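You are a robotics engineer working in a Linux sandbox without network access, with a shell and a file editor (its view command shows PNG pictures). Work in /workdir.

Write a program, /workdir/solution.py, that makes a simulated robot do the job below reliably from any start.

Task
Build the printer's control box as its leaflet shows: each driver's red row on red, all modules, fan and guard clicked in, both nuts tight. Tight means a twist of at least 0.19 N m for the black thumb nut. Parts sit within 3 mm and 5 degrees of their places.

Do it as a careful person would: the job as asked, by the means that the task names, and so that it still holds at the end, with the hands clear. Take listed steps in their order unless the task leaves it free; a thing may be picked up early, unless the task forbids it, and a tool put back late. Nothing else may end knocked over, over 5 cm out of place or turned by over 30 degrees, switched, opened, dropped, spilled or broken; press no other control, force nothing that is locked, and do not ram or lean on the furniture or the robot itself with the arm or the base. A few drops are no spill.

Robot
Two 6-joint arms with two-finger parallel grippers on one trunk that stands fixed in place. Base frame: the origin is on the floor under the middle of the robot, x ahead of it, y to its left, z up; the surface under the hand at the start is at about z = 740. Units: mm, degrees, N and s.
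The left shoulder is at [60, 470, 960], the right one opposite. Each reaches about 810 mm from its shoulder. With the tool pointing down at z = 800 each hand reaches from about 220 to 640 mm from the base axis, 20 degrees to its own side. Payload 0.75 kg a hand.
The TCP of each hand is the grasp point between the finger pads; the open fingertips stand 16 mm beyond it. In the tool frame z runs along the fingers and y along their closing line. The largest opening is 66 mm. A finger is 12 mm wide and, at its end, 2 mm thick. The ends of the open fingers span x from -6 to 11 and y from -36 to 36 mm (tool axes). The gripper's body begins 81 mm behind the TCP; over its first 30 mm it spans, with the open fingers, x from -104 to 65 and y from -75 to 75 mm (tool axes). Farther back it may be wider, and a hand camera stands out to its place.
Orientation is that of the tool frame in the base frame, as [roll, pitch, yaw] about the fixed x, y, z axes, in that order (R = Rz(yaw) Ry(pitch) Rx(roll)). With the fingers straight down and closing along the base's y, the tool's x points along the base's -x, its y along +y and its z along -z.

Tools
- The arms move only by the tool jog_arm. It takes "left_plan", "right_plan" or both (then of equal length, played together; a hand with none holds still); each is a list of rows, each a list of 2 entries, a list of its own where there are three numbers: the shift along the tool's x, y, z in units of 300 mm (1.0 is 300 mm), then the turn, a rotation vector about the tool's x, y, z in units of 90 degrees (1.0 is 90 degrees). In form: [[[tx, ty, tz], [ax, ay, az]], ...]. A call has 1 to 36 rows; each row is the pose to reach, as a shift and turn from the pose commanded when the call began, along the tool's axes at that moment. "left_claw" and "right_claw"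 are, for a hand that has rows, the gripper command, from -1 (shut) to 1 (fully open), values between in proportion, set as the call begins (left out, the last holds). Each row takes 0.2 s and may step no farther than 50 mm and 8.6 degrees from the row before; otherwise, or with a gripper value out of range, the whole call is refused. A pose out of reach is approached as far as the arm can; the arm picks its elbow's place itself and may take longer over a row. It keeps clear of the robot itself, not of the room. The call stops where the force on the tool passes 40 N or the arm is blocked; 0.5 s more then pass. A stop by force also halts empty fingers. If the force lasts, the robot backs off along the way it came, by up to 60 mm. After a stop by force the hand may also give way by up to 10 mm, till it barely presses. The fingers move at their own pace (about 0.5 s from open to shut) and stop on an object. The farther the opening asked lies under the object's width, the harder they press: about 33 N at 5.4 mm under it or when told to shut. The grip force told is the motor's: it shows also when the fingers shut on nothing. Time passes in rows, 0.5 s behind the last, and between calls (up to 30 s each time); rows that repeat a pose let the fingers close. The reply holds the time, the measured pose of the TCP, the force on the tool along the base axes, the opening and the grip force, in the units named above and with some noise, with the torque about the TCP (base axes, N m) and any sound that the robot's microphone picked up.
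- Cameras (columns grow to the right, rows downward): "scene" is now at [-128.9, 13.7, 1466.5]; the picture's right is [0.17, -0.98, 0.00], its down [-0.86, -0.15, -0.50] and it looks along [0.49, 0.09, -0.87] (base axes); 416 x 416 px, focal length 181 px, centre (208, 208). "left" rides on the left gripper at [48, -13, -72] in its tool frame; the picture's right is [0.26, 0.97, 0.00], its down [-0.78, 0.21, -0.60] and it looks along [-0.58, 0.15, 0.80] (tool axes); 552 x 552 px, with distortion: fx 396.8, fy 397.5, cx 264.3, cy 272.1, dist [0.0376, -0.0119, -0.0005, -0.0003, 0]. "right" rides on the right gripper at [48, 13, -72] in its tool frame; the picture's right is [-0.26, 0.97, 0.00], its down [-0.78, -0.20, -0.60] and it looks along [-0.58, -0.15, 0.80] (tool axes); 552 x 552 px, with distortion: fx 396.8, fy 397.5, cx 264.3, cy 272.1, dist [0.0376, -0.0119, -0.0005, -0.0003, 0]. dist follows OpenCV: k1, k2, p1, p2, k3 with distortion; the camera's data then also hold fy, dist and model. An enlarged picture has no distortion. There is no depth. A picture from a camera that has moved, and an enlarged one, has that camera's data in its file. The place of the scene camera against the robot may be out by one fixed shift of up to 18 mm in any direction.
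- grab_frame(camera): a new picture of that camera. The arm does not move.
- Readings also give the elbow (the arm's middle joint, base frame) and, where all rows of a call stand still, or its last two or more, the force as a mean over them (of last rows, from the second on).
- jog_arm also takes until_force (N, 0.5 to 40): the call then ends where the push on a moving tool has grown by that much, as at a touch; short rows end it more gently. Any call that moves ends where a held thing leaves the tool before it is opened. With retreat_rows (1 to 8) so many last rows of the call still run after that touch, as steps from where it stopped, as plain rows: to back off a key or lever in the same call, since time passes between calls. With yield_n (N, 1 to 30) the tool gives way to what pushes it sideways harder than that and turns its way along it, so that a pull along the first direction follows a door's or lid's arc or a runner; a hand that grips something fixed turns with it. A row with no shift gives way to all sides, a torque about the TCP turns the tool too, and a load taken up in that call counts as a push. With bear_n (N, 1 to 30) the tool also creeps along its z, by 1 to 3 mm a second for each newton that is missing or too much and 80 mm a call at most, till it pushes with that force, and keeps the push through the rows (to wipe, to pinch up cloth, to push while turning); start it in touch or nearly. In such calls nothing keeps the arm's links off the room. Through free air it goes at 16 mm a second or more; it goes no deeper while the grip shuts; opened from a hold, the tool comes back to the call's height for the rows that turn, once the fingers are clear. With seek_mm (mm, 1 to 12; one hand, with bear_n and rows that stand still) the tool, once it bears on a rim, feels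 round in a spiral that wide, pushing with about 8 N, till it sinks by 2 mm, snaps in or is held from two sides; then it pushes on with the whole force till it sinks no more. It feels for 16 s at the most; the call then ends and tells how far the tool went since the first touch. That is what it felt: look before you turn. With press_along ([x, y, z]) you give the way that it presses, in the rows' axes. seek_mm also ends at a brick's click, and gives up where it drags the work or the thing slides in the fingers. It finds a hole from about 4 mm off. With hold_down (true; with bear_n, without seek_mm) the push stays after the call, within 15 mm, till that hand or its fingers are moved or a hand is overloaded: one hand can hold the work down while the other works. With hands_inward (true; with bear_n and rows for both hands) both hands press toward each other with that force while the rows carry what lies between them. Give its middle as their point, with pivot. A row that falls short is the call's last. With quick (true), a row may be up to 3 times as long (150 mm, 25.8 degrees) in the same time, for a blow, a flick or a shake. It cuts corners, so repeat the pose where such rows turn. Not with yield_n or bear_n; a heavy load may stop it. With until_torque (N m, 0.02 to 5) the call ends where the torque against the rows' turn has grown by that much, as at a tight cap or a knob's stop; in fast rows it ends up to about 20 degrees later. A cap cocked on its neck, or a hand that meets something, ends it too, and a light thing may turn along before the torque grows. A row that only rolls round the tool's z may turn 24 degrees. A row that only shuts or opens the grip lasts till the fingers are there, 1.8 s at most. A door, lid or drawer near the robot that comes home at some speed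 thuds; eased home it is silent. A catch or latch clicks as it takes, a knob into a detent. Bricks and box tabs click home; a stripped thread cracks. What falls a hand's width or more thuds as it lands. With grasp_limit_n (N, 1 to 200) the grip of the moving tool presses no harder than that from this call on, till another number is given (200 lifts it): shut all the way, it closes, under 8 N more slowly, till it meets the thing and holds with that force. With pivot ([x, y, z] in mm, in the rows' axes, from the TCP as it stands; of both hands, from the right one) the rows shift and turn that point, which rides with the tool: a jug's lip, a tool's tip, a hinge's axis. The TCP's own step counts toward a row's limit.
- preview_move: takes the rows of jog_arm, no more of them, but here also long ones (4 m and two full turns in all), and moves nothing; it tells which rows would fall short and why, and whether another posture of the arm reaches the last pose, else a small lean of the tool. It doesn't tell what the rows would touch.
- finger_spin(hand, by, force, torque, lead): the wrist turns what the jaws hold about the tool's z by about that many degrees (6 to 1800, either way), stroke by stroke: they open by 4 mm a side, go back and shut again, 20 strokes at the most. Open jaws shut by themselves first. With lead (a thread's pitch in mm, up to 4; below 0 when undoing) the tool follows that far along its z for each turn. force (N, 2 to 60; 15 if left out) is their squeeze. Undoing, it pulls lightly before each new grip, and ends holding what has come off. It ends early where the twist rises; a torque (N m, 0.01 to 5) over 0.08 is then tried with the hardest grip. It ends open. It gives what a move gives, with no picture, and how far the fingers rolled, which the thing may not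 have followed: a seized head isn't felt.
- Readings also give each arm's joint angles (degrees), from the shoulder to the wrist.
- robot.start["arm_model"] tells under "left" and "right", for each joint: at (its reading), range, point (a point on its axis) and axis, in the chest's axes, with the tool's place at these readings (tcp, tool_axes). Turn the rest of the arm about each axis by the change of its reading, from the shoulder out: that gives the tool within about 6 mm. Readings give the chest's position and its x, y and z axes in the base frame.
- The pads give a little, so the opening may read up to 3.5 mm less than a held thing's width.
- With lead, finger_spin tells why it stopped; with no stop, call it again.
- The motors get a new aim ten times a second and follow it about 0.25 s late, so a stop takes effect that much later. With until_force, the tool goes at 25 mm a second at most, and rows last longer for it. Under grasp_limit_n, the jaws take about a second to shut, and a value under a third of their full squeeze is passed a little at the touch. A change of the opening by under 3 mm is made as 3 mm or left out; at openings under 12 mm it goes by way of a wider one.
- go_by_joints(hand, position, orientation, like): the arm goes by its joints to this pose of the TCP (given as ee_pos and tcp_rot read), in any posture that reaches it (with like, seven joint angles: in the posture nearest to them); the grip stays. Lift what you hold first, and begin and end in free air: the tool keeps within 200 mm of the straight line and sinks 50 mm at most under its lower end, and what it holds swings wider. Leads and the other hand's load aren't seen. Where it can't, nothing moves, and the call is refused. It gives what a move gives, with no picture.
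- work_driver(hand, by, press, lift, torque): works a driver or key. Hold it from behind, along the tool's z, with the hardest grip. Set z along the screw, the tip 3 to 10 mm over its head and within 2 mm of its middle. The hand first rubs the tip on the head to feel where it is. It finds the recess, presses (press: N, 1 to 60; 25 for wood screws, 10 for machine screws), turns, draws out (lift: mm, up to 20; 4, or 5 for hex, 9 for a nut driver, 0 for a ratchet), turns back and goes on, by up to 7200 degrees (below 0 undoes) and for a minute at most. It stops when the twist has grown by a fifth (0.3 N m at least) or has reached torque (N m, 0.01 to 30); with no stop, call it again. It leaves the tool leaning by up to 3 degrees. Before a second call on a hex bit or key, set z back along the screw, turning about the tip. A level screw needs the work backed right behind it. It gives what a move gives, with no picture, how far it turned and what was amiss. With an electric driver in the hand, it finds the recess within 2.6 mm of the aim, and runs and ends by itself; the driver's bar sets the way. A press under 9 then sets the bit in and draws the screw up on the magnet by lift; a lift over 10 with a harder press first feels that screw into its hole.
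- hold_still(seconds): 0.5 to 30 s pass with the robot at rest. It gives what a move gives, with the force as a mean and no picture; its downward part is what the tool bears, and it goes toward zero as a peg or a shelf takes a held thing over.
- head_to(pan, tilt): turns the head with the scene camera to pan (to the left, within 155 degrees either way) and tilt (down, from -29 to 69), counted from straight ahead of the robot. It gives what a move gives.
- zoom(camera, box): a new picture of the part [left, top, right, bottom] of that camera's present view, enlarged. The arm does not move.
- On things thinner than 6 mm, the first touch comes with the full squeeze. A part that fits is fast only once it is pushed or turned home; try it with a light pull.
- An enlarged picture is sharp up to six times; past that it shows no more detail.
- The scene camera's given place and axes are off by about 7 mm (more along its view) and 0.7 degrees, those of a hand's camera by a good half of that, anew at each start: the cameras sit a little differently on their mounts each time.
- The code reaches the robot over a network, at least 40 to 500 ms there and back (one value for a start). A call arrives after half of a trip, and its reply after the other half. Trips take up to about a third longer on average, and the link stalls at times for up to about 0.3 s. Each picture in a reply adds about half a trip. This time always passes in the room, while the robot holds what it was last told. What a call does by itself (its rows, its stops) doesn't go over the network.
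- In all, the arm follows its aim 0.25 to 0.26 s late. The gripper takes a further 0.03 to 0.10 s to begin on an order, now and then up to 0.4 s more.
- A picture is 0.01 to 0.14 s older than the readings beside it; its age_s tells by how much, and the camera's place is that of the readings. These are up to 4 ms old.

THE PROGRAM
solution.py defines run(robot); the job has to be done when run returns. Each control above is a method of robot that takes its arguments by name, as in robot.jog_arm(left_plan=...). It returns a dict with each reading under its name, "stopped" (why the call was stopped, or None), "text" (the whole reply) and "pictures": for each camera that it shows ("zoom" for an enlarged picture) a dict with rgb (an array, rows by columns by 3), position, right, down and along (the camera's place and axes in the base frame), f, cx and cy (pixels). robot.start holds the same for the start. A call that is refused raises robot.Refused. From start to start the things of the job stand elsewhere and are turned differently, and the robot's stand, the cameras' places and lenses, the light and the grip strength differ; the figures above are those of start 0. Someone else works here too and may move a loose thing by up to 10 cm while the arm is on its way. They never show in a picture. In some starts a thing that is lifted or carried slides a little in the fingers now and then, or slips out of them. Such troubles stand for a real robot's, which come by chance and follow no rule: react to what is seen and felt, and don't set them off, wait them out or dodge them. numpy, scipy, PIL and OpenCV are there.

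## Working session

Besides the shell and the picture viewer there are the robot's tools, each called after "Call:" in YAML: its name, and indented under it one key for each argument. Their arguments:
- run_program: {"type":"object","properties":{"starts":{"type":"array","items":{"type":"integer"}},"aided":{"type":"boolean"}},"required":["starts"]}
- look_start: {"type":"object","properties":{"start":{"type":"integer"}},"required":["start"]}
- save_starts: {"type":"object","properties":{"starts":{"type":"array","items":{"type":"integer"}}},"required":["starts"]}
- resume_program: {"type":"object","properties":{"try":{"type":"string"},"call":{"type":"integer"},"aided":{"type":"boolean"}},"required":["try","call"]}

Start 0 reads:
time_s: 0.0
left_ee_pos: [277.9, 84.5, 1064.8]
left_tcp_rot: [179.3, -0.3, 179.9]
left_force: [-0.5, -0.4, -0.3]
left_torque: [0.02, -0.02, -0.01]
left_finger_gap: 66.0
left_grip_force: 0.0
left_joint angles: [60.6, 17.7, 0.0, 65.3, -0.1, 97.8, 60.4]
left_elbow: [133.0, 341.1, 1227.9]
right_ee_pos: [467.8, -373.4, 997.9]
right_tcp_rot: [-180.0, -0.7, -179.9]
right_force: [0.1, -0.8, 0.0]
right_torque: [0.0, 0.04, 0.02]
right_finger_gap: 66.0
right_grip_force: 0.0
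right_joint angles: [13.3, 12.8, 0.0, 85.2, 0.1, 82.7, 13.1]
right_elbow: [181.1, -441.0, 1239.0]
chest position: [0.0, 0.2, 959.9]
chest axes: [[1.0, 0.0, 0.0], [0.0, 1.0, 0.0], [0.0, 0.0, 1.0]]
head pan, tilt: [10.0, 60.3]
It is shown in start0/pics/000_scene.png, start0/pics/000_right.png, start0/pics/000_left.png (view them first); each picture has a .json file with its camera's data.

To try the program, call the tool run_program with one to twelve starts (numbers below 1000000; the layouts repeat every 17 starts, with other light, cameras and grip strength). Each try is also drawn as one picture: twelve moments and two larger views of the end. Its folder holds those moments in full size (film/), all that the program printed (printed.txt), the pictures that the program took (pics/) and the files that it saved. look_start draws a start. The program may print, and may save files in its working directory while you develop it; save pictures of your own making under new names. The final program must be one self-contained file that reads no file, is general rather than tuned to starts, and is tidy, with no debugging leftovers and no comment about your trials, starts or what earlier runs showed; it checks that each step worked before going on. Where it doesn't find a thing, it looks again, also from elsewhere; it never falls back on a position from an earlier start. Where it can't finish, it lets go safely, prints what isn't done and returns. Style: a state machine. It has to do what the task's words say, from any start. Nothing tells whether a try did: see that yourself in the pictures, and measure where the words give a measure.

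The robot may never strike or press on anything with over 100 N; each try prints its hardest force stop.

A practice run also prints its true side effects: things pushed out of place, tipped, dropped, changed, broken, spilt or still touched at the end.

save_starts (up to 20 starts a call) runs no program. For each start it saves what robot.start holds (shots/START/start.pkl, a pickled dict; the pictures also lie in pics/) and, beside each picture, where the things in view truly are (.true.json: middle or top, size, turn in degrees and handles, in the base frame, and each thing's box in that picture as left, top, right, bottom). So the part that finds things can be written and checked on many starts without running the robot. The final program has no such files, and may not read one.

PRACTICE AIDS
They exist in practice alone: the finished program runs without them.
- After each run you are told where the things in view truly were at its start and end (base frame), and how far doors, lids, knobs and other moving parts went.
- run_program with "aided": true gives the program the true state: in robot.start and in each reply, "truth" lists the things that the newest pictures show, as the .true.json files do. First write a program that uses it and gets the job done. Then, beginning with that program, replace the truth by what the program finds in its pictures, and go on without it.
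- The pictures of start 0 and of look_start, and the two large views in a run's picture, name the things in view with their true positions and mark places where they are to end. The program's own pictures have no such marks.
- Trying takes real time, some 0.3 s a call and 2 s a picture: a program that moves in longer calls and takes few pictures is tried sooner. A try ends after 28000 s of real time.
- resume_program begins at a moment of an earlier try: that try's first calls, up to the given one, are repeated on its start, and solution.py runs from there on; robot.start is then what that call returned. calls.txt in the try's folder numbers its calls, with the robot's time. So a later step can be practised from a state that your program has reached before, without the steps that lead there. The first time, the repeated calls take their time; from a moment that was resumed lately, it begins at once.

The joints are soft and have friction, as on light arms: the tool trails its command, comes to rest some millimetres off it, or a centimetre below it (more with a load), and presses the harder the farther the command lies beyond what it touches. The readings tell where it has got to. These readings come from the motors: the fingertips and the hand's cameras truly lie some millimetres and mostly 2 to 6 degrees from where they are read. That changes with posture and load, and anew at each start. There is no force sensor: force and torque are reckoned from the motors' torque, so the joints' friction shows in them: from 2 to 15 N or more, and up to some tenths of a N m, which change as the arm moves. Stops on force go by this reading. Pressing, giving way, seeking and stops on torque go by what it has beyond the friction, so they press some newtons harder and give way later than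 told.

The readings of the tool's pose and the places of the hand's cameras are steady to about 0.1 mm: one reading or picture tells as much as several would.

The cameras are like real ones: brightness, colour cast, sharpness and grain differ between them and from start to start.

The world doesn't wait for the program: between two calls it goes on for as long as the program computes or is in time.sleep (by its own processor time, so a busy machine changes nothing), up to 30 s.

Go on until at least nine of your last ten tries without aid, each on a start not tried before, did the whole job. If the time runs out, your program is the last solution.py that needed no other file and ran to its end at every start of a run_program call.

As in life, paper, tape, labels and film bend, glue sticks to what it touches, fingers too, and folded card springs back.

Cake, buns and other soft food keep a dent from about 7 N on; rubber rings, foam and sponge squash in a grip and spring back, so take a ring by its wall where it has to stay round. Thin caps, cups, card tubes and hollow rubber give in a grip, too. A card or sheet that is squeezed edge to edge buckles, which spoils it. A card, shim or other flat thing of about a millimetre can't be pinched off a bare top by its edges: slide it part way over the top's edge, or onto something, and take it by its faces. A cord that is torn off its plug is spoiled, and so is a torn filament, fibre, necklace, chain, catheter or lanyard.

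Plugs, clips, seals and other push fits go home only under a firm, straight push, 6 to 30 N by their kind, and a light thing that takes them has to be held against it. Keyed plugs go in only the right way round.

```bash
cd /workdir; ls -laR . | head -50; cat start0/pics/*.json; nproc; free -g; python3 -c "import cv2, scipy, numpy; print(cv2.__version__, scipy.__version__, numpy.__version__)"
```

```text
.:
total 16
drwxr-xr-x  4 agent agent 4096 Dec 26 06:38 .
drwxr-xr-x 22 root  root  4096 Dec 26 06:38 ..
drwxr-xr-x  2 agent agent 4096 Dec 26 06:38 pics
drwxr-xr-x  3 agent agent 4096 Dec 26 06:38 start0

./pics:
total 8
drwxr-xr-x 2 agent agent 4096 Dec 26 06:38 .
drwxr-xr-x 4 agent agent 4096 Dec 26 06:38 ..

./start0:
total 12
drwxr-xr-x 3 agent agent 4096 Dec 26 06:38 .
drwxr-xr-x 4 agent agent 4096 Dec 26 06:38 ..
drwxr-xr-x 2 agent agent 4096 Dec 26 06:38 pics

./start0/pics:
total 1036
drwxr-xr-x 2 agent agent   4096 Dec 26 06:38 .
drwxr-xr-x 3 agent agent   4096 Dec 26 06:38 ..
-rw-r--r-- 1 agent agent    274 Jan  1  1970 000_left.json
-rw-r--r-- 1 agent agent 384597 Jan  1  1970 000_left.png
-rw-r--r-- 1 agent agent    279 Jan  1  1970 000_right.json
-rw-r--r-- 1 agent agent 362332 Jan  1  1970 000_right.png
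-rw-r--r-- 1 agent agent    195 Jan  1  1970 000_scene.json
-rw-r--r-- 1 agent agent 287054 Jan  1  1970 000_scene.png
{"position": [229.5, 70.8, 1136.8], "right": [-0.2548, 0.9669, 0.0136], "down": [0.7781, 0.1966, 0.5965], "along": [0.574, 0.1625, -0.8025], "f": 396.8, "cx": 264.3, "cy": 272.1, "fy": 397.5, "dist": [0.0376, -0.0119, -0.0005, -0.0003, 0], "model": "radial", "age_s": 0.047}{"position": [419.7, -359.7, 1070.0], "right": [0.2539, 0.9672, -0.0024], "down": [0.7828, -0.2041, 0.5879], "along": [0.5681, -0.1512, -0.8089], "f": 396.8, "cx": 264.3, "cy": 272.1, "fy": 397.5, "dist": [0.0376, -0.0119, -0.0005, -0.0003, 0], "model": "radial", "age_s": 0.047}{"position": [-128.9, 13.7, 1466.5], "right": [0.1731, -0.9849, 0.0], "down": [-0.8555, -0.1503, -0.4955], "along": [0.4881, 0.0858, -0.8686], "f": 180.7, "cx": 208.0, "cy": 208.0, "age_s": 0.05}2
               total        used        free      shared  buff/cache   available
Mem:               3           0           3           0           0           3
Swap:              0           0           0
4.12.0 1.16.1 2.3.5
```

View /workdir/start0/pics/000_scene.png

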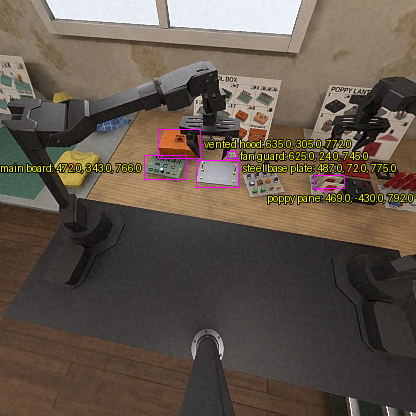

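View /workdir/start0/pics/000_right.png

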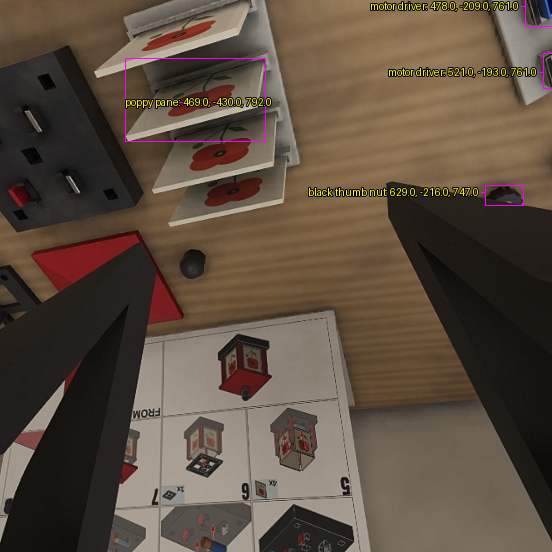

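View /workdir/start0/pics/000_left.png

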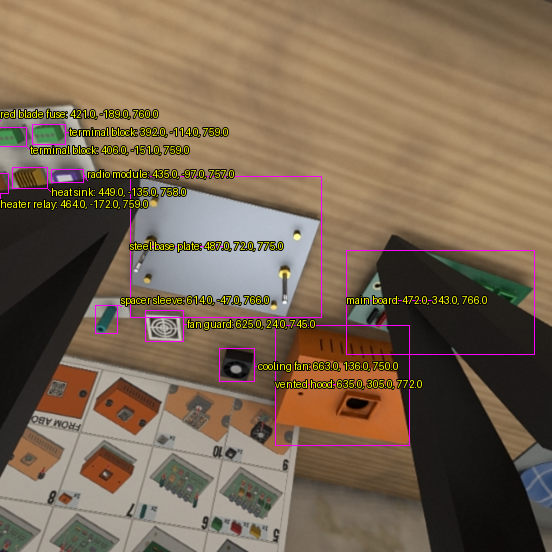

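Call:
save_starts:
  starts: [0,1,2,3,4,5,6,7,8,9,10,11,12,13,14,15,16]

```text
shots/0: start.pkl, pics/000_scene.true.json, pics/000_right.true.json, pics/000_left.true.json
shots/1: start.pkl, pics/000_scene.true.json, pics/000_right.true.json, pics/000_left.true.json
shots/2: start.pkl, pics/000_scene.true.json, pics/000_right.true.json, pics/000_left.true.json
shots/3: start.pkl, pics/000_scene.true.json, pics/000_right.true.json, pics/000_left.true.json
shots/4: start.pkl, pics/000_scene.true.json, pics/000_right.true.json, pics/000_left.true.json
shots/5: start.pkl, pics/000_scene.true.json, pics/000_right.true.json, pics/000_left.true.json
shots/6: start.pkl, pics/000_scene.true.json, pics/000_right.true.json, pics/000_left.true.json
shots/7: start.pkl, pics/000_scene.true.json, pics/000_right.true.json, pics/000_left.true.json
shots/8: start.pkl, pics/000_scene.true.json, pics/000_right.true.json, pics/000_left.true.json
shots/9: start.pkl, pics/000_scene.true.json, pics/000_right.true.json, pics/000_left.true.json
shots/10: start.pkl, pics/000_scene.true.json, pics/000_right.true.json, pics/000_left.true.json
shots/11: start.pkl, pics/000_scene.true.json, pics/000_right.true.json, pics/000_left.true.json
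shots/12: start.pkl, pics/000_scene.true.json, pics/000_right.true.json, pics/000_left.true.json
shots/13: start.pkl, pics/000_scene.true.json, pics/000_right.true.json, pics/000_left.true.json
shots/14: start.pkl, pics/000_scene.true.json, pics/000_right.true.json, pics/000_left.true.json
shots/15: start.pkl, pics/000_scene.true.json, pics/000_right.true.json, pics/000_left.true.json
shots/16: start.pkl, pics/000_scene.true.json, pics/000_right.true.json, pics/000_left.true.json
```

Call:
look_start:
  start: 1

```text
time_s: 0.0
left_ee_pos: [286.0, 47.9, 1058.4]
left_tcp_rot: [179.3, -0.4, 179.9]
left_force: [0.6, -0.3, 0.9]
left_torque: [0.04, 0.0, 0.03]
left_finger_gap: 66.0
left_grip_force: 0.1
left_joint angles: [61.8, 26.5, 0.0, 52.7, 0.1, 101.6, 61.7]
left_elbow: [148.0, 305.0, 1202.1]
right_ee_pos: [359.9, -213.6, 1055.4]
right_tcp_rot: [-179.5, -0.5, -179.9]
right_force: [-0.1, 0.3, 0.0]
right_torque: [0.02, 0.0, -0.03]
right_finger_gap: 66.0
right_grip_force: 0.0
right_joint angles: [40.6, 7.3, 0.0, 81.8, -0.1, 91.7, 40.4]
right_elbow: [134.1, -406.9, 1249.9]
chest position: [-0.0, -0.1, 960.0]
chest axes: [[1.0, 0.0004, 0.0], [-0.0004, 1.0, 0.0], [0.0, 0.0, 1.0]]
head pan, tilt: [3.7, 54.9]
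pictures: runs/002_start1/pics/000_scene.png, runs/002_start1/pics/000_right.png, runs/002_start1/pics/000_left.png
```

```bash
cd /workdir; cat shots/0/pics/000_scene.true.json; echo; cat shots/0/pics/000_left.true.json; echo;  cat shots/0/pics/000_right.true.json; python3 -c "
import pickle
d=pickle.load(open('shots/0/start.pkl','rb'))
for k,v in d.items():
    if k!='pictures': print(k, v)
for k,v in d['pictures'].items(): print(k, {a:(b if a!='rgb' else b.shape) for a,b in v.items()})
"
```

```text
{"time_s": 0.0, "things": [{"name": "steel base plate", "centre": [487.0, 72.0, 775.0], "size": [204.0, 148.0, 70.0], "yaw": -87.0, "tilt": 0, "foot_top_z": [740.0, 810.0], "box": [196, 160, 239, 187]}, {"name": "main board", "centre": [472.0, 343.0, 766.0], "size": [180.0, 124.0, 24.0], "yaw": -94.0, "tilt": 0, "foot_top_z": [754.0, 778.0], "box": [144, 155, 186, 179]}, {"name": "vented hood", "centre": [635.0, 305.0, 772.0], "size": [200.0, 144.0, 64.0], "yaw": -86.0, "tilt": 0, "foot_top_z": [740.0, 804.0], "box": [158, 129, 200, 158]}, {"name": "spacer sleeve", "centre": [614.0, -47.0, 766.0], "size": [14.0, 14.0, 40.0], "yaw": 107.0, "tilt": 0, "foot_top_z": [746.0, 786.0]}, {"name": "motor driver", "centre": [521.0, -193.0, 761.0], "size": [18.0, 22.0, 22.0], "yaw": -69.0, "tilt": 0, "foot_top_z": [750.0, 772.0]}, {"name": "motor driver", "centre": [478.0, -209.0, 761.0], "size": [18.0, 22.0, 22.0], "yaw": -69.0, "tilt": 0, "foot_top_z": [750.0, 772.0]}, {"name": "radio module", "centre": [435.0, -97.0, 757.0], "size": [25.0, 16.0, 17.0], "yaw": -69.0, "tilt": 0, "foot_top_z": [749.0, 766.0]}, {"name": "heat sink", "centre": [449.0, -135.0, 758.0], "size": [22.0, 22.0, 17.0], "yaw": -69.0, "tilt": 0, "foot_top_z": [750.0, 767.0]}, {"name": "heater relay", "centre":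 [464.0, -172.0, 759.0], "size": [19.0, 16.0, 21.0], "yaw": -69.0, "tilt": 0, "foot_top_z": [749.0, 770.0]}, {"name": "terminal block", "centre": [392.0, -114.0, 759.0], "size": [21.0, 13.0, 21.0], "yaw": -69.0, "tilt": 0, "foot_top_z": [749.0, 770.0]}, {"name": "terminal block", "centre": [406.0, -151.0, 759.0], "size": [21.0, 13.0, 21.0], "yaw": -69.0, "tilt": 0, "foot_top_z": [749.0, 770.0]}, {"name": "red blade fuse", "centre": [421.0, -189.0, 760.0], "size": [19.0, 5.0, 19.0], "yaw": -69.0, "tilt": 0, "foot_top_z": [750.0, 769.0]}, {"name": "cooling fan", "centre": [663.0, 136.0, 750.0], "size": [40.0, 40.0, 20.0], "yaw": -88.0, "tilt": 0, "foot_top_z": [740.0, 760.0]}, {"name": "fan guard", "centre": [625.0, 24.0, 745.0], "size": [45.0, 45.0, 10.0], "yaw": -76.0, "tilt": 0, "foot_top_z": [740.0, 749.0], "box": [227, 151, 236, 158]}, {"name": "black thumb nut", "centre": [629.0, -216.0, 747.0], "size": [26.0, 26.0, 14.0], "yaw": 68.0, "tilt": 0, "foot_top_z": [740.0, 754.0]}, {"name": "poppy pane", "centre": [469.0, -430.0, 792.0], "size": [82.0, 3.0, 92.0], "yaw": -90.0, "tilt": 3, "foot_top_z": [746.0, 838.0], "box": [314, 175, 344, 188]}]}
{"time_s": 0.0, "things": [{"name": "steel base plate", "centre": [487.0, 72.0, 775.0], "size": [204.0, 148.0, 70.0], "yaw": -87.0, "tilt": 0, "foot_top_z": [740.0, 810.0], "box": [130, 176, 321, 317]}, {"name": "main board", "centre": [472.0, 343.0, 766.0], "size": [180.0, 124.0, 24.0], "yaw": -94.0, "tilt": 0, "foot_top_z": [754.0, 778.0], "box": [346, 250, 534, 354]}, {"name": "vented hood", "centre": [635.0, 305.0, 772.0], "size": [200.0, 144.0, 64.0], "yaw": -86.0, "tilt": 0, "foot_top_z": [740.0, 804.0], "box": [275, 325, 409, 445]}, {"name": "spacer sleeve", "centre": [614.0, -47.0, 766.0], "size": [14.0, 14.0, 40.0], "yaw":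 107.0, "tilt": 0, "foot_top_z": [746.0, 786.0], "box": [95, 305, 117, 333]}, {"name": "motor driver", "centre": [521.0, -193.0, 761.0], "size": [18.0, 22.0, 22.0], "yaw": -69.0, "tilt": 0, "foot_top_z": [750.0, 772.0]}, {"name": "motor driver", "centre": [478.0, -209.0, 761.0], "size": [18.0, 22.0, 22.0], "yaw": -69.0, "tilt": 0, "foot_top_z": [750.0, 772.0]}, {"name": "radio module", "centre": [435.0, -97.0, 757.0], "size": [25.0, 16.0, 17.0], "yaw": -69.0, "tilt": 0, "foot_top_z": [749.0, 766.0], "box": [51, 169, 83, 182]}, {"name": "heat sink", "centre": [449.0, -135.0, 758.0], "size": [22.0, 22.0, 17.0], "yaw": -69.0, "tilt": 0, "foot_top_z": [750.0, 767.0], "box": [12, 167, 47, 188]}, {"name": "heater relay", "centre": [464.0, -172.0, 759.0], "size": [19.0, 16.0, 21.0], "yaw": -69.0, "tilt": 0, "foot_top_z": [749.0, 770.0], "box": [-25, 173, 8, 193]}, {"name": "terminal block", "centre": [392.0, -114.0, 759.0], "size": [21.0, 13.0, 21.0], "yaw": -69.0, "tilt": 0, "foot_top_z": [749.0, 770.0], "box": [32, 124, 65, 144]}, {"name": "terminal block", "centre": [406.0, -151.0, 759.0], "size": [21.0, 13.0, 21.0], "yaw": -69.0, "tilt": 0, "foot_top_z": [749.0, 770.0], "box": [-9, 127, 26, 146]}, {"name": "red blade fuse", "centre": [421.0, -189.0, 760.0], "size": [19.0, 5.0, 19.0], "yaw": -69.0, "tilt": 0, "foot_top_z": [750.0, 769.0], "box": [-26, 134, -17, 144]}, {"name": "cooling fan", "centre": [663.0, 136.0, 750.0], "size": [40.0, 40.0, 20.0], "yaw": -88.0, "tilt": 0, "foot_top_z": [740.0, 760.0], "box": [219, 348, 254, 381]}, {"name": "fan guard", "centre": [625.0, 24.0, 745.0], "size": [45.0, 45.0, 10.0], "yaw": -76.0, "tilt": 0, "foot_top_z": [740.0, 749.0], "box": [145, 310, 183, 341]}, {"name": "black thumb nut", "centre": [629.0, -216.0, 747.0], "size": [26.0,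 26.0, 14.0], "yaw": 68.0, "tilt": 0, "foot_top_z": [740.0, 754.0]}, {"name": "poppy pane", "centre": [469.0, -430.0, 792.0], "size": [82.0, 3.0, 92.0], "yaw": -90.0, "tilt": 3, "foot_top_z": [746.0, 838.0]}]}
{"time_s": 0.0, "things": [{"name": "steel base plate", "centre": [487.0, 72.0, 775.0], "size": [204.0, 148.0, 70.0], "yaw": -87.0, "tilt": 0, "foot_top_z": [740.0, 810.0]}, {"name": "main board", "centre": [472.0, 343.0, 766.0], "size": [180.0, 124.0, 24.0], "yaw": -94.0, "tilt": 0, "foot_top_z": [754.0, 778.0]}, {"name": "vented hood", "centre": [635.0, 305.0, 772.0], "size": [200.0, 144.0, 64.0], "yaw": -86.0, "tilt": 0, "foot_top_z": [740.0, 804.0]}, {"name": "spacer sleeve", "centre": [614.0, -47.0, 766.0], "size": [14.0, 14.0, 40.0], "yaw": 107.0, "tilt": 0, "foot_top_z": [746.0, 786.0]}, {"name": "motor driver", "centre": [521.0, -193.0, 761.0], "size": [18.0, 22.0, 22.0], "yaw": -69.0, "tilt": 0, "foot_top_z": [750.0, 772.0], "box": [543, 53, 555, 88]}, {"name": "motor driver", "centre": [478.0, -209.0, 761.0], "size": [18.0, 22.0, 22.0], "yaw": -69.0, "tilt": 0, "foot_top_z": [750.0, 772.0], "box": [525, -21, 556, 26]}, {"name": "radio module", "centre": [435.0, -97.0, 757.0], "size": [25.0, 16.0, 17.0], "yaw": -69.0, "tilt": 0, "foot_top_z": [749.0, 766.0]}, {"name": "heat sink", "centre": [449.0, -135.0, 758.0], "size": [22.0, 22.0, 17.0], "yaw": -69.0, "tilt": 0, "foot_top_z": [750.0, 767.0]}, {"name": "heater relay", "centre": [464.0, -172.0, 759.0], "size": [19.0, 16.0, 21.0], "yaw": -69.0, "tilt": 0, "foot_top_z": [749.0, 770.0]}, {"name": "terminal block", "centre": [392.0, -114.0, 759.0], "size": [21.0, 13.0, 21.0], "yaw": -69.0, "tilt": 0, "foot_top_z": [749.0, 770.0]}, {"name": "terminal block", "centre": [406.0, -151.0, 759.0], "size": [21.0, 13.0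, 21.0], "yaw": -69.0, "tilt": 0, "foot_top_z": [749.0, 770.0]}, {"name": "red blade fuse", "centre": [421.0, -189.0, 760.0], "size": [19.0, 5.0, 19.0], "yaw": -69.0, "tilt": 0, "foot_top_z": [750.0, 769.0]}, {"name": "cooling fan", "centre": [663.0, 136.0, 750.0], "size": [40.0, 40.0, 20.0], "yaw": -88.0, "tilt": 0, "foot_top_z": [740.0, 760.0]}, {"name": "fan guard", "centre": [625.0, 24.0, 745.0], "size": [45.0, 45.0, 10.0], "yaw": -76.0, "tilt": 0, "foot_top_z": [740.0, 749.0]}, {"name": "black thumb nut", "centre": [629.0, -216.0, 747.0], "size": [26.0, 26.0, 14.0], "yaw": 68.0, "tilt": 0, "foot_top_z": [740.0, 754.0], "box": [485, 185, 523, 205]}, {"name": "poppy pane", "centre": [469.0, -430.0, 792.0], "size": [82.0, 3.0, 92.0], "yaw": -90.0, "tilt": 3, "foot_top_z": [746.0, 838.0], "box": [125, 58, 265, 141]}]}stopped None
text time_s: 0.0
left_ee_pos: [277.9, 84.5, 1064.8]
left_tcp_rot: [179.3, -0.3, 179.9]
left_force: [-0.5, -0.4, -0.3]
left_torque: [0.02, -0.02, -0.01]
left_finger_gap: 66.0
left_grip_force: 0.0
left_joint angles: [60.6, 17.7, 0.0, 65.3, -0.1, 97.8, 60.4]
left_elbow: [133.0, 341.1, 1227.9]
right_ee_pos: [467.8, -373.4, 997.9]
right_tcp_rot: [-180.0, -0.7, -179.9]
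right_force: [0.1, -0.8, 0.0]
right_torque: [0.0, 0.04, 0.02]
right_finger_gap: 66.0
right_grip_force: 0.0
right_joint angles: [13.3, 12.8, 0.0, 85.2, 0.1, 82.7, 13.1]
right_elbow: [181.1, -441.0, 1239.0]
chest position: [0.0, 0.2, 959.9]
chest axes: [[1.0, 0.0, 0.0], [0.0, 1.0, 0.0], [0.0, 0.0, 1.0]]
head pan, tilt: [10.0, 60.3]
time_s 0.0
left_ee_pos [277.9, 84.5, 1064.8]
left_tcp_rot [179.3, -0.3, 179.9]
left_force [-0.5, -0.4, -0.3]
left_torque [0.02, -0.02, -0.01]
left_finger_gap 66.0
left_grip_force 0.0
left_joint angles [60.6, 17.7, 0.0, 65.3, -0.1, 97.8, 60.4]
left_elbow [133.0, 341.1, 1227.9]
right_ee_pos [467.8, -373.4, 997.9]
right_tcp_rot [-180.0, -0.7, -179.9]
right_force [0.1, -0.8, 0.0]
right_torque [0.0, 0.04, 0.02]
right_finger_gap 66.0
right_grip_force 0.0
right_joint angles [13.3, 12.8, 0.0, 85.2, 0.1, 82.7, 13.1]
right_elbow [181.1, -441.0, 1239.0]
chest position [0.0, 0.2, 959.9]
chest axes [[1.0, 0.0, 0.0], [0.0, 1.0, 0.0], [0.0, 0.0, 1.0]]
head pan, tilt [10.0, 60.3]
arm_model {'left': {'at': [60.57, 17.65, 0.01, 65.31, -0.07, 97.78, 60.41], 'range': [[-175.0, 175.0], [-104.0, 70.0], [0.0, 0.0], [2.0, 178.0], [-175.0, 175.0], [-105.0, 126.0], [-175.0, 175.0]], 'point': [[60.0, 470.0, -48.0], [60.0, 470.0, 0.0], [60.0, 470.0, 0.0], [132.6, 341.3, 267.8], [230.1, 168.5, 292.3], [278.9, 82.0, 304.6], [278.3, 83.3, 199.8]], 'axis': [[0.0, 0.0, -1.0], [0.871, 0.4913, 0.0], [0.0, 0.0, 0.0], [0.871, 0.4913, 0.0], [-0.4876, 0.8644, -0.1226], [0.8709, 0.4914, 0.0012], [0.0053, -0.0119, 0.9999]], 'slides': [False, False, False, False, False, False, False], 'tcp': [277.9, 84.4, 104.9], 'tool_axes': [[-1.0, 0.0018, 0.0046], [0.0019, 0.9999, 0.0119], [-0.0046, 0.0119, -0.9999]]}, 'right': {'at': [13.27, 12.81, 0.0, 85.21, 0.12, 82.71, 13.11], 'range': [[-175.0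, 175.0], [-104.0, 70.0], [0.0, 0.0], [2.0, 178.0], [-175.0, 175.0], [-105.0, 126.0], [-175.0, 175.0]], 'point': [[60.0, -470.0, -48.1], [60.0, -470.0, 0.0], [60.0, -470.0, 0.0], [181.3, -441.4, 279.3], [374.0, -395.9, 251.4], [470.4, -373.2, 237.5], [469.0, -373.3, 132.8]], 'axis': [[0.0, 0.0, 1.0], [-0.2295, 0.9733, 0.0], [0.0, 0.0, 0.0], [-0.2295, 0.9733, 0.0], [0.9638, 0.2273, -0.1395], [-0.2293, 0.9734, 0.0021], [-0.0128, -0.0009, -0.9999]], 'slides': [False, False, False, False, False, False, False], 'tcp': [467.9, -373.4, 37.8], 'tool_axes': [[-0.9999, -0.0017, 0.0121], [-0.0017, 1.0, -0.0009], [-0.0121, -0.0009, -0.9999]]}}
scene {'position': array([-128.9,   13.7, 1466.5]), 'right': array([ 0.1731, -0.9849,  0.    ]), 'down': array([-0.8555, -0.1503, -0.4955]), 'along': array([ 0.4881,  0.0858, -0.8686]), 'f': 180.7, 'cx': 208.0, 'cy': 208.0, 'age_s': 0.05, 'rgb': (416, 416, 3)}
right {'position': array([ 419.7, -359.7, 1070. ]), 'right': array([ 0.2539,  0.9672, -0.0024]), 'down': array([ 0.7828, -0.2041,  0.5879]), 'along': array([ 0.5681, -0.1512, -0.8089]), 'f': 396.8, 'cx': 264.3, 'cy': 272.1, 'fy': 397.5, 'dist': array([ 0.0376, -0.0119, -0.0005, -0.0003,  0.    ]), 'model': 'radial', 'age_s': 0.047, 'rgb': (552, 552, 3)}
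left {'position': array([ 229.5,   70.8, 1136.8]), 'right': array([-0.2548,  0.9669,  0.0136]), 'down': array([0.7781, 0.1966, 0.5965]), 'along': array([ 0.574 ,  0.1625, -0.8025]), 'f': 396.8, 'cx': 264.3, 'cy': 272.1, 'fy': 397.5, 'dist': array([ 0.0376, -0.0119, -0.0005, -0.0003,  0.    ]), 'model': 'radial', 'age_s': 0.047, 'rgb': (552, 552, 3)}
```

View /workdir/runs/002_start1/pics/000_scene.png

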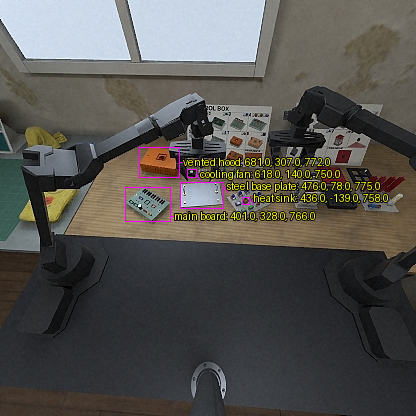

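```bash
cd /workdir; cat > tab.py <<'E'
import json,pickle,collections
T=collections.defaultdict(list)
for s in range(17):
    d=json.load(open(f'shots/{s}/pics/000_scene.true.json'))
    c=collections.Counter()
    for t in d['things']:
        c[t['name']]+=1
        T[t['name']+str(c[t['name']])].append((s,int(t['centre'][0]),int(t['centre'][1]),int(t['yaw'])))
for k,v in T.items():
    print(k,' '.join(f'{a}:({b},{c},{d})' for a,b,c,d in v))
for s in range(17):
    d=pickle.load(open(f'shots/{s}/start.pkl','rb'))
    print(s,d['left_ee_pos'],d['right_ee_pos'],d['head pan, tilt'],d['pictures']['scene']['position'],d['pictures']['scene']['f'],d['pictures']['left']['f'],d['arm_model']['left']['point'][1])
E
python3 tab.py
cat > solution.py <<'E'
import numpy as np, cv2
def run(robot):
    r=robot.go_by_joints(hand='left',position=[300,420,1050],orientation=[180,0,180])
    print(r['text'])
    r=robot.go_by_joints(hand='right',position=[300,-420,1050],orientation=[180,0,180])
    r=robot.head_to(pan=0,tilt=40)
    print(r['text'])
    r=robot.grab_frame(camera='scene')
    p=r['pictures']['scene']
    print({k:v for k,v in p.items() if k!='rgb'})
    def proj(P):
        d=np.array(P)-p['position']
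        z=d@p['along']
        return p['cx']+p['f']*(d@p['right'])/z, p['cy']+p['f']*(d@p['down'])/z
    for P,h in [((780,0,870),40),((500,100,750),70),((470,343,750),25),((450,-150,750),25),((630,-100,750),30),((640,250,750),30)]:
        u,v=proj(P)
        r=robot.zoom(camera='scene',box=[int(u-h),int(v-h),int(u+h),int(v+h)])
        print(r['text'])
        print({k:(v if k!='rgb' else v.shape) for k,v in r['pictures']['zoom'].items()})
E
```

```text
steel base plate1 0:(487,72,-87) 1:(476,78,-82) 2:(450,79,-88) 3:(448,72,-100) 4:(455,71,-95) 5:(471,76,-96) 6:(448,78,-97) 7:(481,65,-95) 8:(485,76,-86) 9:(466,96,-89) 10:(479,74,-93) 11:(465,70,-94) 12:(480,63,-91) 13:(479,66,-83) 14:(468,81,-95) 15:(461,99,-96) 16:(452,62,-91)
main board1 0:(472,343,-94) 1:(401,328,-122) 2:(448,350,-95) 3:(360,321,-87) 4:(421,303,-89) 5:(455,333,-91) 6:(499,356,-93) 7:(435,359,-105) 8:(428,322,-108) 9:(467,319,-104) 10:(391,338,-61) 11:(347,300,-107) 12:(428,355,-104) 13:(373,297,-94) 14:(400,346,-112) 15:(372,330,-69) 16:(437,329,-72)
vented hood1 0:(635,305,-86) 1:(681,307,-99) 2:(627,304,-90) 3:(694,313,-99) 4:(665,334,-72) 5:(642,315,-90) 6:(685,330,-75) 7:(690,342,-87) 8:(642,315,-90) 9:(642,315,-90) 10:(642,315,-90) 11:(631,330,-89) 12:(671,326,-85) 13:(642,315,-90) 14:(628,319,-90) 15:(649,369,-101) 16:(648,360,-77)
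spacer sleeve1 0:(614,-47,107) 1:(629,-37,77) 2:(633,-17,89) 3:(574,-34,94) 5:(608,-30,107) 6:(619,-53,79) 7:(638,-22,68) 8:(643,-45,62) 9:(582,0,87) 10:(605,-36,101) 11:(674,-55,65) 12:(564,-161,91) 13:(637,-36,95) 14:(642,-38,68) 15:(612,-35,91) 16:(610,-23,92)
motor driver1 0:(521,-193,-69) 1:(455,-81,-59) 2:(503,-100,-81) 3:(426,-91,-81) 4:(518,-133,-100) 5:(530,-77,-88) 6:(462,-115,-64) 7:(496,-128,-111) 8:(386,-79,-84) 9:(453,-142,-59) 10:(472,-103,-72) 11:(498,-187,-112) 12:(487,-108,-98) 13:(503,-172,-116) 14:(423,-88,-59) 15:(459,-167,-111) 16:(535,-131,-87)
motor driver2 0:(478,-209,-69) 1:(496,-150,-59) 2:(510,-139,-81) 3:(432,-130,-81) 4:(512,-172,-100) 5:(531,-117,-88) 6:(479,-151,-64) 7:(481,-165,-111) 8:(390,-119,-84) 9:(473,-177,-59) 10:(485,-141,-72) 11:(483,-224,-112) 12:(481,-148,-98) 13:(486,-208,-116) 14:(444,-122,-59) 15:(445,-204,-111) 16:(537,-171,-87)
radio module1 0:(435,-97,-69) 1:(415,-105,-59) 2:(458,-107,-81) 3:(380,-98,-81) 4:(473,-125,-100) 5:(484,-79,-88) 6:(420,-135,-64) 7:(453,-111,-111) 8:(340,-83,-84) 9:(393,-132,-59) 10:(429,-117,-72) 11:(471,-133,-112) 12:(441,-102,-98) 14:(384,-112,-59) 15:(445,-76,-111) 16:(489,-133,-87)
heat sink1 0:(449,-135,-69) 1:(436,-139,-59) 2:(464,-147,-81) 3:(387,-137,-81) 4:(466,-164,-100) 5:(485,-119,-88) 6:(438,-171,-64) 7:(438,-149,-111) 8:(344,-123,-84) 9:(413,-166,-59) 10:(441,-155,-72) 11:(456,-170,-112) 12:(436,-142,-98) 13:(462,-152,-116) 14:(405,-146,-59) 15:(430,-113,-111) 16:(491,-173,-87)
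heater relay1 0:(464,-172,-69) 1:(456,-173,-59) 2:(471,-186,-81) 3:(393,-177,-81) 4:(459,-204,-100) 5:(487,-159,-88) 6:(455,-207,-64) 7:(424,-186,-111) 9:(434,-201,-59) 10:(453,-193,-72) 11:(441,-207,-112) 12:(430,-182,-98) 13:(444,-188,-116) 14:(425,-180,-59) 15:(416,-150,-111) 16:(494,-213,-87)
terminal block1 0:(392,-114,-69) 1:(376,-128,-59) 2:(412,-115,-81) 3:(335,-105,-81) 4:(428,-117,-100) 5:(438,-80,-88) 6:(379,-155,-64) 7:(410,-95,-111) 9:(353,-156,-59) 10:(385,-131,-72) 11:(428,-115,-112) 12:(395,-96,-98) 13:(438,-96,-116) 14:(345,-136,-59) 15:(402,-59,-111) 16:(443,-136,-87)
terminal block2 0:(406,-151,-69) 1:(396,-163,-59) 2:(419,-154,-81) 3:(341,-145,-81) 4:(421,-156,-100) 5:(439,-120,-88) 6:(396,-191,-64) 7:(395,-132,-111) 9:(374,-190,-59) 10:(397,-169,-72) 11:(413,-152,-112) 12:(390,-136,-98) 13:(420,-132,-116) 14:(365,-170,-59) 15:(387,-97,-111) 16:(445,-176,-87)
red blade fuse1 0:(421,-189,-69) 1:(417,-197,-59) 2:(426,-194,-81) 4:(414,-196,-100) 5:(441,-160,-88) 6:(414,-227,-64) 7:(381,-169,-111) 10:(410,-207,-72) 11:(398,-189,-112) 12:(385,-176,-98) 13:(403,-167,-116) 14:(386,-204,-59) 15:(373,-134,-111) 16:(448,-216,-87)
cooling fan1 0:(663,136,-88) 1:(618,140,-93) 3:(621,142,-119) 4:(639,115,-114) 7:(565,213,-107) 8:(609,171,-100) 9:(683,126,-98) 13:(615,118,-81) 15:(653,207,-111)
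fan guard1 0:(625,24,-76) 8:(637,80,-119) 9:(597,82,-94) 13:(621,33,-110) 15:(627,50,-96)
black thumb nut1 0:(629,-216,68) 8:(487,-232,127)
poppy pane1 0:(469,-430,-90) 8:(433,-430,-90)
motor driver3 1:(516,-184,-59) 2:(523,-218,-81) 3:(438,-170,-81) 4:(505,-212,-100) 5:(533,-157,-88) 6:(497,-187,-64) 7:(467,-202,-111) 8:(398,-198,-84) 9:(494,-211,-59) 10:(497,-179,-72) 11:(468,-261,-112) 12:(476,-188,-98) 13:(468,-244,-116) 14:(465,-156,-59) 15:(402,-188,-111) 16:(542,-251,-87)
motor driver4 1:(477,-208,-59) 2:(477,-226,-81) 3:(445,-209,-81) 4:(498,-251,-100) 5:(534,-197,-88) 6:(514,-223,-64) 7:(452,-240,-111) 9:(455,-235,-59) 10:(509,-217,-72) 11:(425,-244,-112) 12:(471,-227,-98) 13:(427,-224,-116) 14:(486,-190,-59) 16:(496,-253,-87)
yellow blade fuse1 1:(437,-231,-59) 2:(432,-233,-81) 3:(354,-224,-81) 4:(407,-235,-100) 10:(422,-245,-72) 11:(383,-226,-112) 12:(379,-215,-98) 13:(385,-203,-116) 15:(359,-171,-111) 16:(450,-256,-87)
spacer sleeve2 2:(632,-69,89) 5:(623,-79,107) 6:(609,-104,79) 7:(618,-70,68) 9:(579,-52,87) 11:(653,-103,65) 14:(623,-87,68) 16:(612,-75,92)
motor driver5 3:(399,-217,-81) 4:(453,-243,-100) 5:(488,-199,-88) 6:(473,-243,-64) 10:(466,-231,-72) 12:(425,-221,-98) 14:(446,-214,-59)
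poppy pane2 8:(469,-430,-90)
module holder1 8:(346,-143,-84)
poppy pane3 8:(505,-430,-90)
0 [277.9, 84.5, 1064.8] [467.8, -373.4, 997.9] [10.0, 60.3] [-128.9   13.7 1466.5] 180.7 396.8 [60.0, 470.0, 0.0]
1 [286.0, 47.9, 1058.4] [359.9, -213.6, 1055.4] [3.7, 54.9] [-120.     5.6 1474.3] 187.2 396.8 [60.0, 470.0, 0.0]
2 [350.6, 51.4, 989.8] [413.6, -269.8, 982.5] [12.6, 50.3] [-115.7   20.4 1481.7] 177.3 396.8 [60.0, 470.0, 0.0]
3 [353.1, 25.6, 958.7] [370.9, -294.9, 1087.8] [8.2, 57.4] [-124.2   11.9 1470.7] 157.3 396.8 [60.0, 470.0, 0.0]
4 [282.6, 66.3, 1082.2] [345.2, -236.5, 1079.7] [5.5, 46.7] [-109.6    9.4 1487.5] 210.2 396.8 [60.0, 470.0, 0.0]
5 [349.2, 56.9, 958.5] [381.8, -274.9, 1058.8] [12.7, 59.6] [-128.7   17.6 1467.4] 172.7 396.8 [60.0, 470.0, 0.0]
6 [350.4, 50.0, 958.9] [339.1, -244.9, 1060.6] [-0.7, 57.3] [-1.2330e+02 -1.0000e+00  1.4707e+03] 164.9 396.8 [60.0, 470.0, 0.0]
7 [285.2, 53.3, 1060.8] [422.7, -357.5, 1085.7] [12.2, 56.7] [-124.3   17.9 1471.5] 213.6 396.8 [60.0, 470.0, 0.0]
8 [349.9, 54.1, 958.7] [420.0, -352.6, 1068.2] [5.8, 54.8] [-120.1    8.8 1474.5] 215.0 396.8 [60.0, 470.0, 0.0]
9 [286.1, 47.1, 1057.9] [451.5, -369.1, 1054.6] [6.9, 48.6] [-112.2   11.4 1484.3] 183.0 396.8 [60.0, 470.0, 0.0]
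10 [351.5, 33.9, 958.3] [390.2, -286.3, 1084.1] [6.4, 52.1] [-116.5   10.2 1478.8] 179.4 396.8 [60.0, 470.0, 0.0]
11 [349.3, 54.4, 958.6] [381.3, -269.9, 1081.7] [8.0, 54.2] [-119.7   12.3 1475.3] 183.2 396.8 [60.0, 470.0, 0.0]
12 [344.8, 81.7, 998.4] [366.2, -256.6, 1007.0] [11.4, 41.4] [-105.4   20.5 1496.9] 174.5 396.8 [60.0, 470.0, 0.0]
13 [282.2, 68.6, 1071.2] [351.0, -277.7, 1026.8] [2.2, 58.9] [-125.6    3.1 1468.4] 194.3 396.8 [60.0, 470.0, 0.0]
14 [352.1, 33.9, 957.9] [341.9, -240.8, 1081.9] [14.3, 42.2] [-107.3   25.4 1495.6] 173.3 396.8 [60.0, 470.0, 0.0]
15 [348.5, 63.3, 984.3] [356.4, -219.3, 1010.6] [16.2, 46.9] [-113.4   27.3 1487.1] 160.7 396.8 [60.0, 470.0, 0.0]
16 [283.5, 62.3, 1055.1] [409.5, -370.2, 1032.8] [14.8, 44.2] [-109.6   25.8 1492. ] 165.1 396.8 [60.0, 470.0, 0.0]
```

Call:
run_program:
  starts: [0]
  aided: true

```text
start 0: the program ran to its end; ended at 5 s after 10 calls; force stops 0; side effects: none; picture: runs/003_start0/film.png
truly, at the start (base frame, mm): steel base plate middle [487.0, 72.0, 775.0], turned -87.0 degrees; main board middle [472.0, 343.0, 766.0], turned -94.0 degrees; vented hood middle [635.0, 305.0, 772.0], turned -86.0 degrees; spacer sleeve middle [614.0, -47.0, 766.0], turned 107.0 degrees; motor driver middle [521.0, -193.0, 761.0], turned -69.0 degrees; motor driver middle [478.0, -209.0, 761.0], turned -69.0 degrees; radio module middle [435.0, -97.0, 757.0], turned -69.0 degrees; heat sink middle [449.0, -135.0, 758.0], turned -69.0 degrees; heater relay middle [464.0, -172.0, 759.0], turned -69.0 degrees; terminal block middle [392.0, -114.0, 759.0], turned -69.0 degrees; terminal block middle [406.0, -151.0, 759.0], turned -69.0 degrees; red blade fuse middle [421.0, -189.0, 760.0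], turned -69.0 degrees; cooling fan middle [663.0, 136.0, 750.0], turned -88.0 degrees; fan guard middle [625.0, 24.0, 745.0], turned -76.0 degrees; black thumb nut middle [629.0, -216.0, 747.0], turned 68.0 degrees; poppy pane middle [469.0, -430.0, 792.0], turned -90.0 degrees
truly, at the end (base frame, mm): steel base plate middle [487.0, 72.0, 775.0], turned -87.0 degrees; main board middle [472.0, 343.0, 766.0], turned -94.0 degrees; vented hood middle [635.0, 305.0, 772.0], turned -86.0 degrees; spacer sleeve middle [614.0, -47.0, 766.0], turned 107.0 degrees; motor driver middle [478.0, -209.0, 761.0], turned -69.0 degrees; radio module middle [435.0, -97.0, 757.0], turned -69.0 degrees; heat sink middle [449.0, -135.0, 758.0], turned -69.0 degrees; heater relay middle [464.0, -172.0, 759.0], turned -69.0 degrees; terminal block middle [392.0, -114.0, 759.0], turned -69.0 degrees; terminal block middle [406.0, -151.0, 759.0], turned -69.0 degrees; red blade fuse middle [421.0, -189.0, 760.0], turned -69.0 degrees; yellow blade fuse middle [435.0, -226.0, 760.0], turned -69.0 degrees; cooling fan middle [663.0, 136.0, 750.0], turned -88.0 degrees; fan guard middle [625.0, 24.0, 745.0], turned -76.0 degrees; poppy pane middle [433.0, -430.0, 792.0], turned -90.0 degrees; poppy pane middle [469.0, -430.0, 792.0], turned -90.0 degrees
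.0, -179.9]
right_force: [10.9, 2.8, 3.1]
right_torque: [0.06, -0.23, -0.06]
right_finger_gap: 66.0
right_grip_force: 0.1
right_joint angles: [11.9, -20.2, 0.0, 113.6, 0.1, 87.6, 11.8]
right_elbow: [13.9, -480.0, 1261.9]
chest position: [0.0, 0.2, 959.9]
chest axes: [[1.0, 0.0, 0.0], [0.0, 1.0, 0.0], [0.0, 0.0, 1.0]]
head pan, tilt: [0.1, 40.0]
{'position': array([-1.0190e+02,  1.0000e-01,  1.4996e+03]), 'right': array([ 0.0013, -1.    ,  0.    ]), 'down': array([-0.6422, -0.0009, -0.7666]), 'along': array([ 0.7666,  0.001 , -0.6422]), 'f': 180.7, 'cx': 208.0, 'cy': 208.0, 'age_s': 0.041}
5.20 times; it has an f, cx and cy of its own
{'position': array([-1.0190e+02,  1.0000e-01,  1.4996e+03]), 'right': array([ 0.0013, -1.    ,  0.    ]), 'down': array([-0.6421, -0.0009, -0.7666]), 'along': array([ 0.7666,  0.001 , -0.6421]), 'f': 939.9, 'cx': 208.0, 'cy': 280.8, 'age_s': 0.031, 'rgb': (416, 416, 3)}
2.97 times; it has an f, cx and cy of its own
{'position': array([-1.0190e+02,  1.0000e-01,  1.4996e+03]), 'right': array([ 0.0013, -1.    ,  0.    ]), 'down': array([-0.6421, -0.0009, -0.7666]), 'along': array([ 0.7666,  0.001 , -0.6421]), 'f': 537.1, 'cx': 264.5, 'cy': 101.0, 'age_s': 0.055, 'rgb': (416, 416, 3)}
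8.32 times; it has an f, cx and cy of its own
{'position': array([-1.0190e+02,  1.0000e-01,  1.4996e+03]), 'right': array([ 0.0013, -1.    ,  0.    ]), 'down': array([-0.6421, -0.0008, -0.7666]), 'along': array([ 0.7666,  0.001 , -0.6421]), 'f': 1503.8, 'cx': 773.8, 'cy': -124.8, 'age_s': 0.035, 'rgb': (416, 416, 3)}
8.32 times; it has an f, cx and cy of its own
{'position': array([-1.0190e+02,  1.0000e-01,  1.4996e+03]), 'right': array([ 0.0013, -1.    ,  0.    ]), 'down': array([-0.6421, -0.0008, -0.7666]), 'along': array([ 0.7666,  0.001 , -0.6421]), 'f': 1503.8, 'cx': -41.6, 'cy': -158.1, 'age_s': 0.036, 'rgb': (416, 416, 3)}
6.94 times; it has an f, cx and cy of its own
{'position': array([-1.0190e+02,  1.0000e-01,  1.4996e+03]), 'right': array([ 0.0013, -1.    ,  0.    ]), 'down': array([-0.6421, -0.0008, -0.7666]), 'along': array([ 0.7666,  0.001 , -0.6421]), 'f': 1253.2, 'cx': 90.1, 'cy': 83.2, 'age_s': 0.026, 'rgb': (416, 416, 3)}
6.94 times; it has an f, cx and cy of its own
{'position': array([-1.0190e+02,  1.0000e-01,  1.4996e+03]), 'right': array([ 0.0013, -1.    ,  0.    ]), 'down': array([-0.6421, -0.0008, -0.7666]), 'along': array([ 0.7666,  0.001 , -0.6421]), 'f': 1253.2, 'cx': 506.1, 'cy': 97.1, 'age_s': 0.03, 'rgb': (416, 416, 3)}
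```

```bash
cd /workdir; ls -R runs/003_start0; cat runs/003_start0/calls.txt; head -40 runs/003_start0/printed.txt
```

```text
runs/003_start0:
calls.txt
film
film.png
pics
printed.txt
solution.py

runs/003_start0/film:
00_0s.png
01_0s.png
02_0s.png
03_4s.png
04_4s.png
05_4s.png
06_4s.png
07_4s.png
08_4s.png
09_5s.png
10_5s.png
11_5s.png

runs/003_start0/pics:
000_left.json
000_left.png
000_right.json
000_right.png
000_scene.json
000_scene.png
004_scene.json
004_scene.png
005_zoom.json
005_zoom.png
006_zoom.json
006_zoom.png
007_zoom.json
007_zoom.png
008_zoom.json
008_zoom.png
009_zoom.json
009_zoom.png
010_zoom.json
010_zoom.png
1 1.7 s go_by_joints
2 3.1 s go_by_joints
3 4.4 s head_to
4 4.5 s grab_frame
5 4.6 s zoom
6 4.7 s zoom
7 4.7 s zoom
8 4.8 s zoom
9 4.9 s zoom
10 5.0 s zoom
time_s: 1.7
left_ee_pos: [301.7, 418.6, 1045.5]
left_tcp_rot: [179.7, -1.5, -179.8]
left_force: [8.4, -2.3, 5.3]
left_torque: [-0.01, 0.35, 0.06]
left_finger_gap: 66.0
left_grip_force: 0.0
left_joint angles: [12.0, -20.0, 0.0, 113.3, 0.0, 88.3, 12.2]
left_elbow: [14.0, 480.0, 1261.9]
right_ee_pos: [467.7, -373.3, 998.0]
right_tcp_rot: [-179.9, -0.7, -179.9]
right_force: [-4.8, -1.3, -1.8]
right_torque: [0.05, -0.25, 0.06]
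right_finger_gap: 66.0
right_grip_force: 0.2
right_joint angles: [13.3, 12.8, 0.0, 85.2, 0.1, 82.8, 13.1]
right_elbow: [181.1, -441.0, 1239.0]
chest position: [0.0, 0.2, 959.9]
chest axes: [[1.0, 0.0001, 0.0], [-0.0001, 1.0, 0.0], [0.0, 0.0, 1.0]]
head pan, tilt: [10.0, 60.3]
time_s: 4.4
left_ee_pos: [301.4, 419.2, 1044.5]
left_tcp_rot: [179.7, -1.6, -179.7]
left_force: [8.0, -1.9, 4.5]
left_torque: [0.01, 0.32, 0.05]
left_finger_gap: 66.0
left_grip_force: 0.1
left_joint angles: [11.9, -20.1, 0.0, 113.6, 0.0, 88.2, 12.1]
left_elbow: [14.0, 480.0, 1261.9]
right_ee_pos: [302.9, -418.6, 1044.2]
right_tcp_rot: [-179.9, -1.0, -179.9]
right_force: [10.9, 2.8, 3.1]
right_torque: [0.06, -0.23, -0.06]
right_finger_gap: 66.0
right_grip_force: 0.1
right_joint angles: [11.9, -20.2, 0.0, 113.6, 0.1, 87.6, 11.8]
right_elbow: [13.9, -480.0, 1261.9]
chest position: [0.0, 0.2, 959.9]
chest axes: [[1.0, 0.0, 0.0], [0.0, 1.0, 0.0], [0.0, 0.0, 1.0]]
head pan, tilt: [0.1, 40.0]
```

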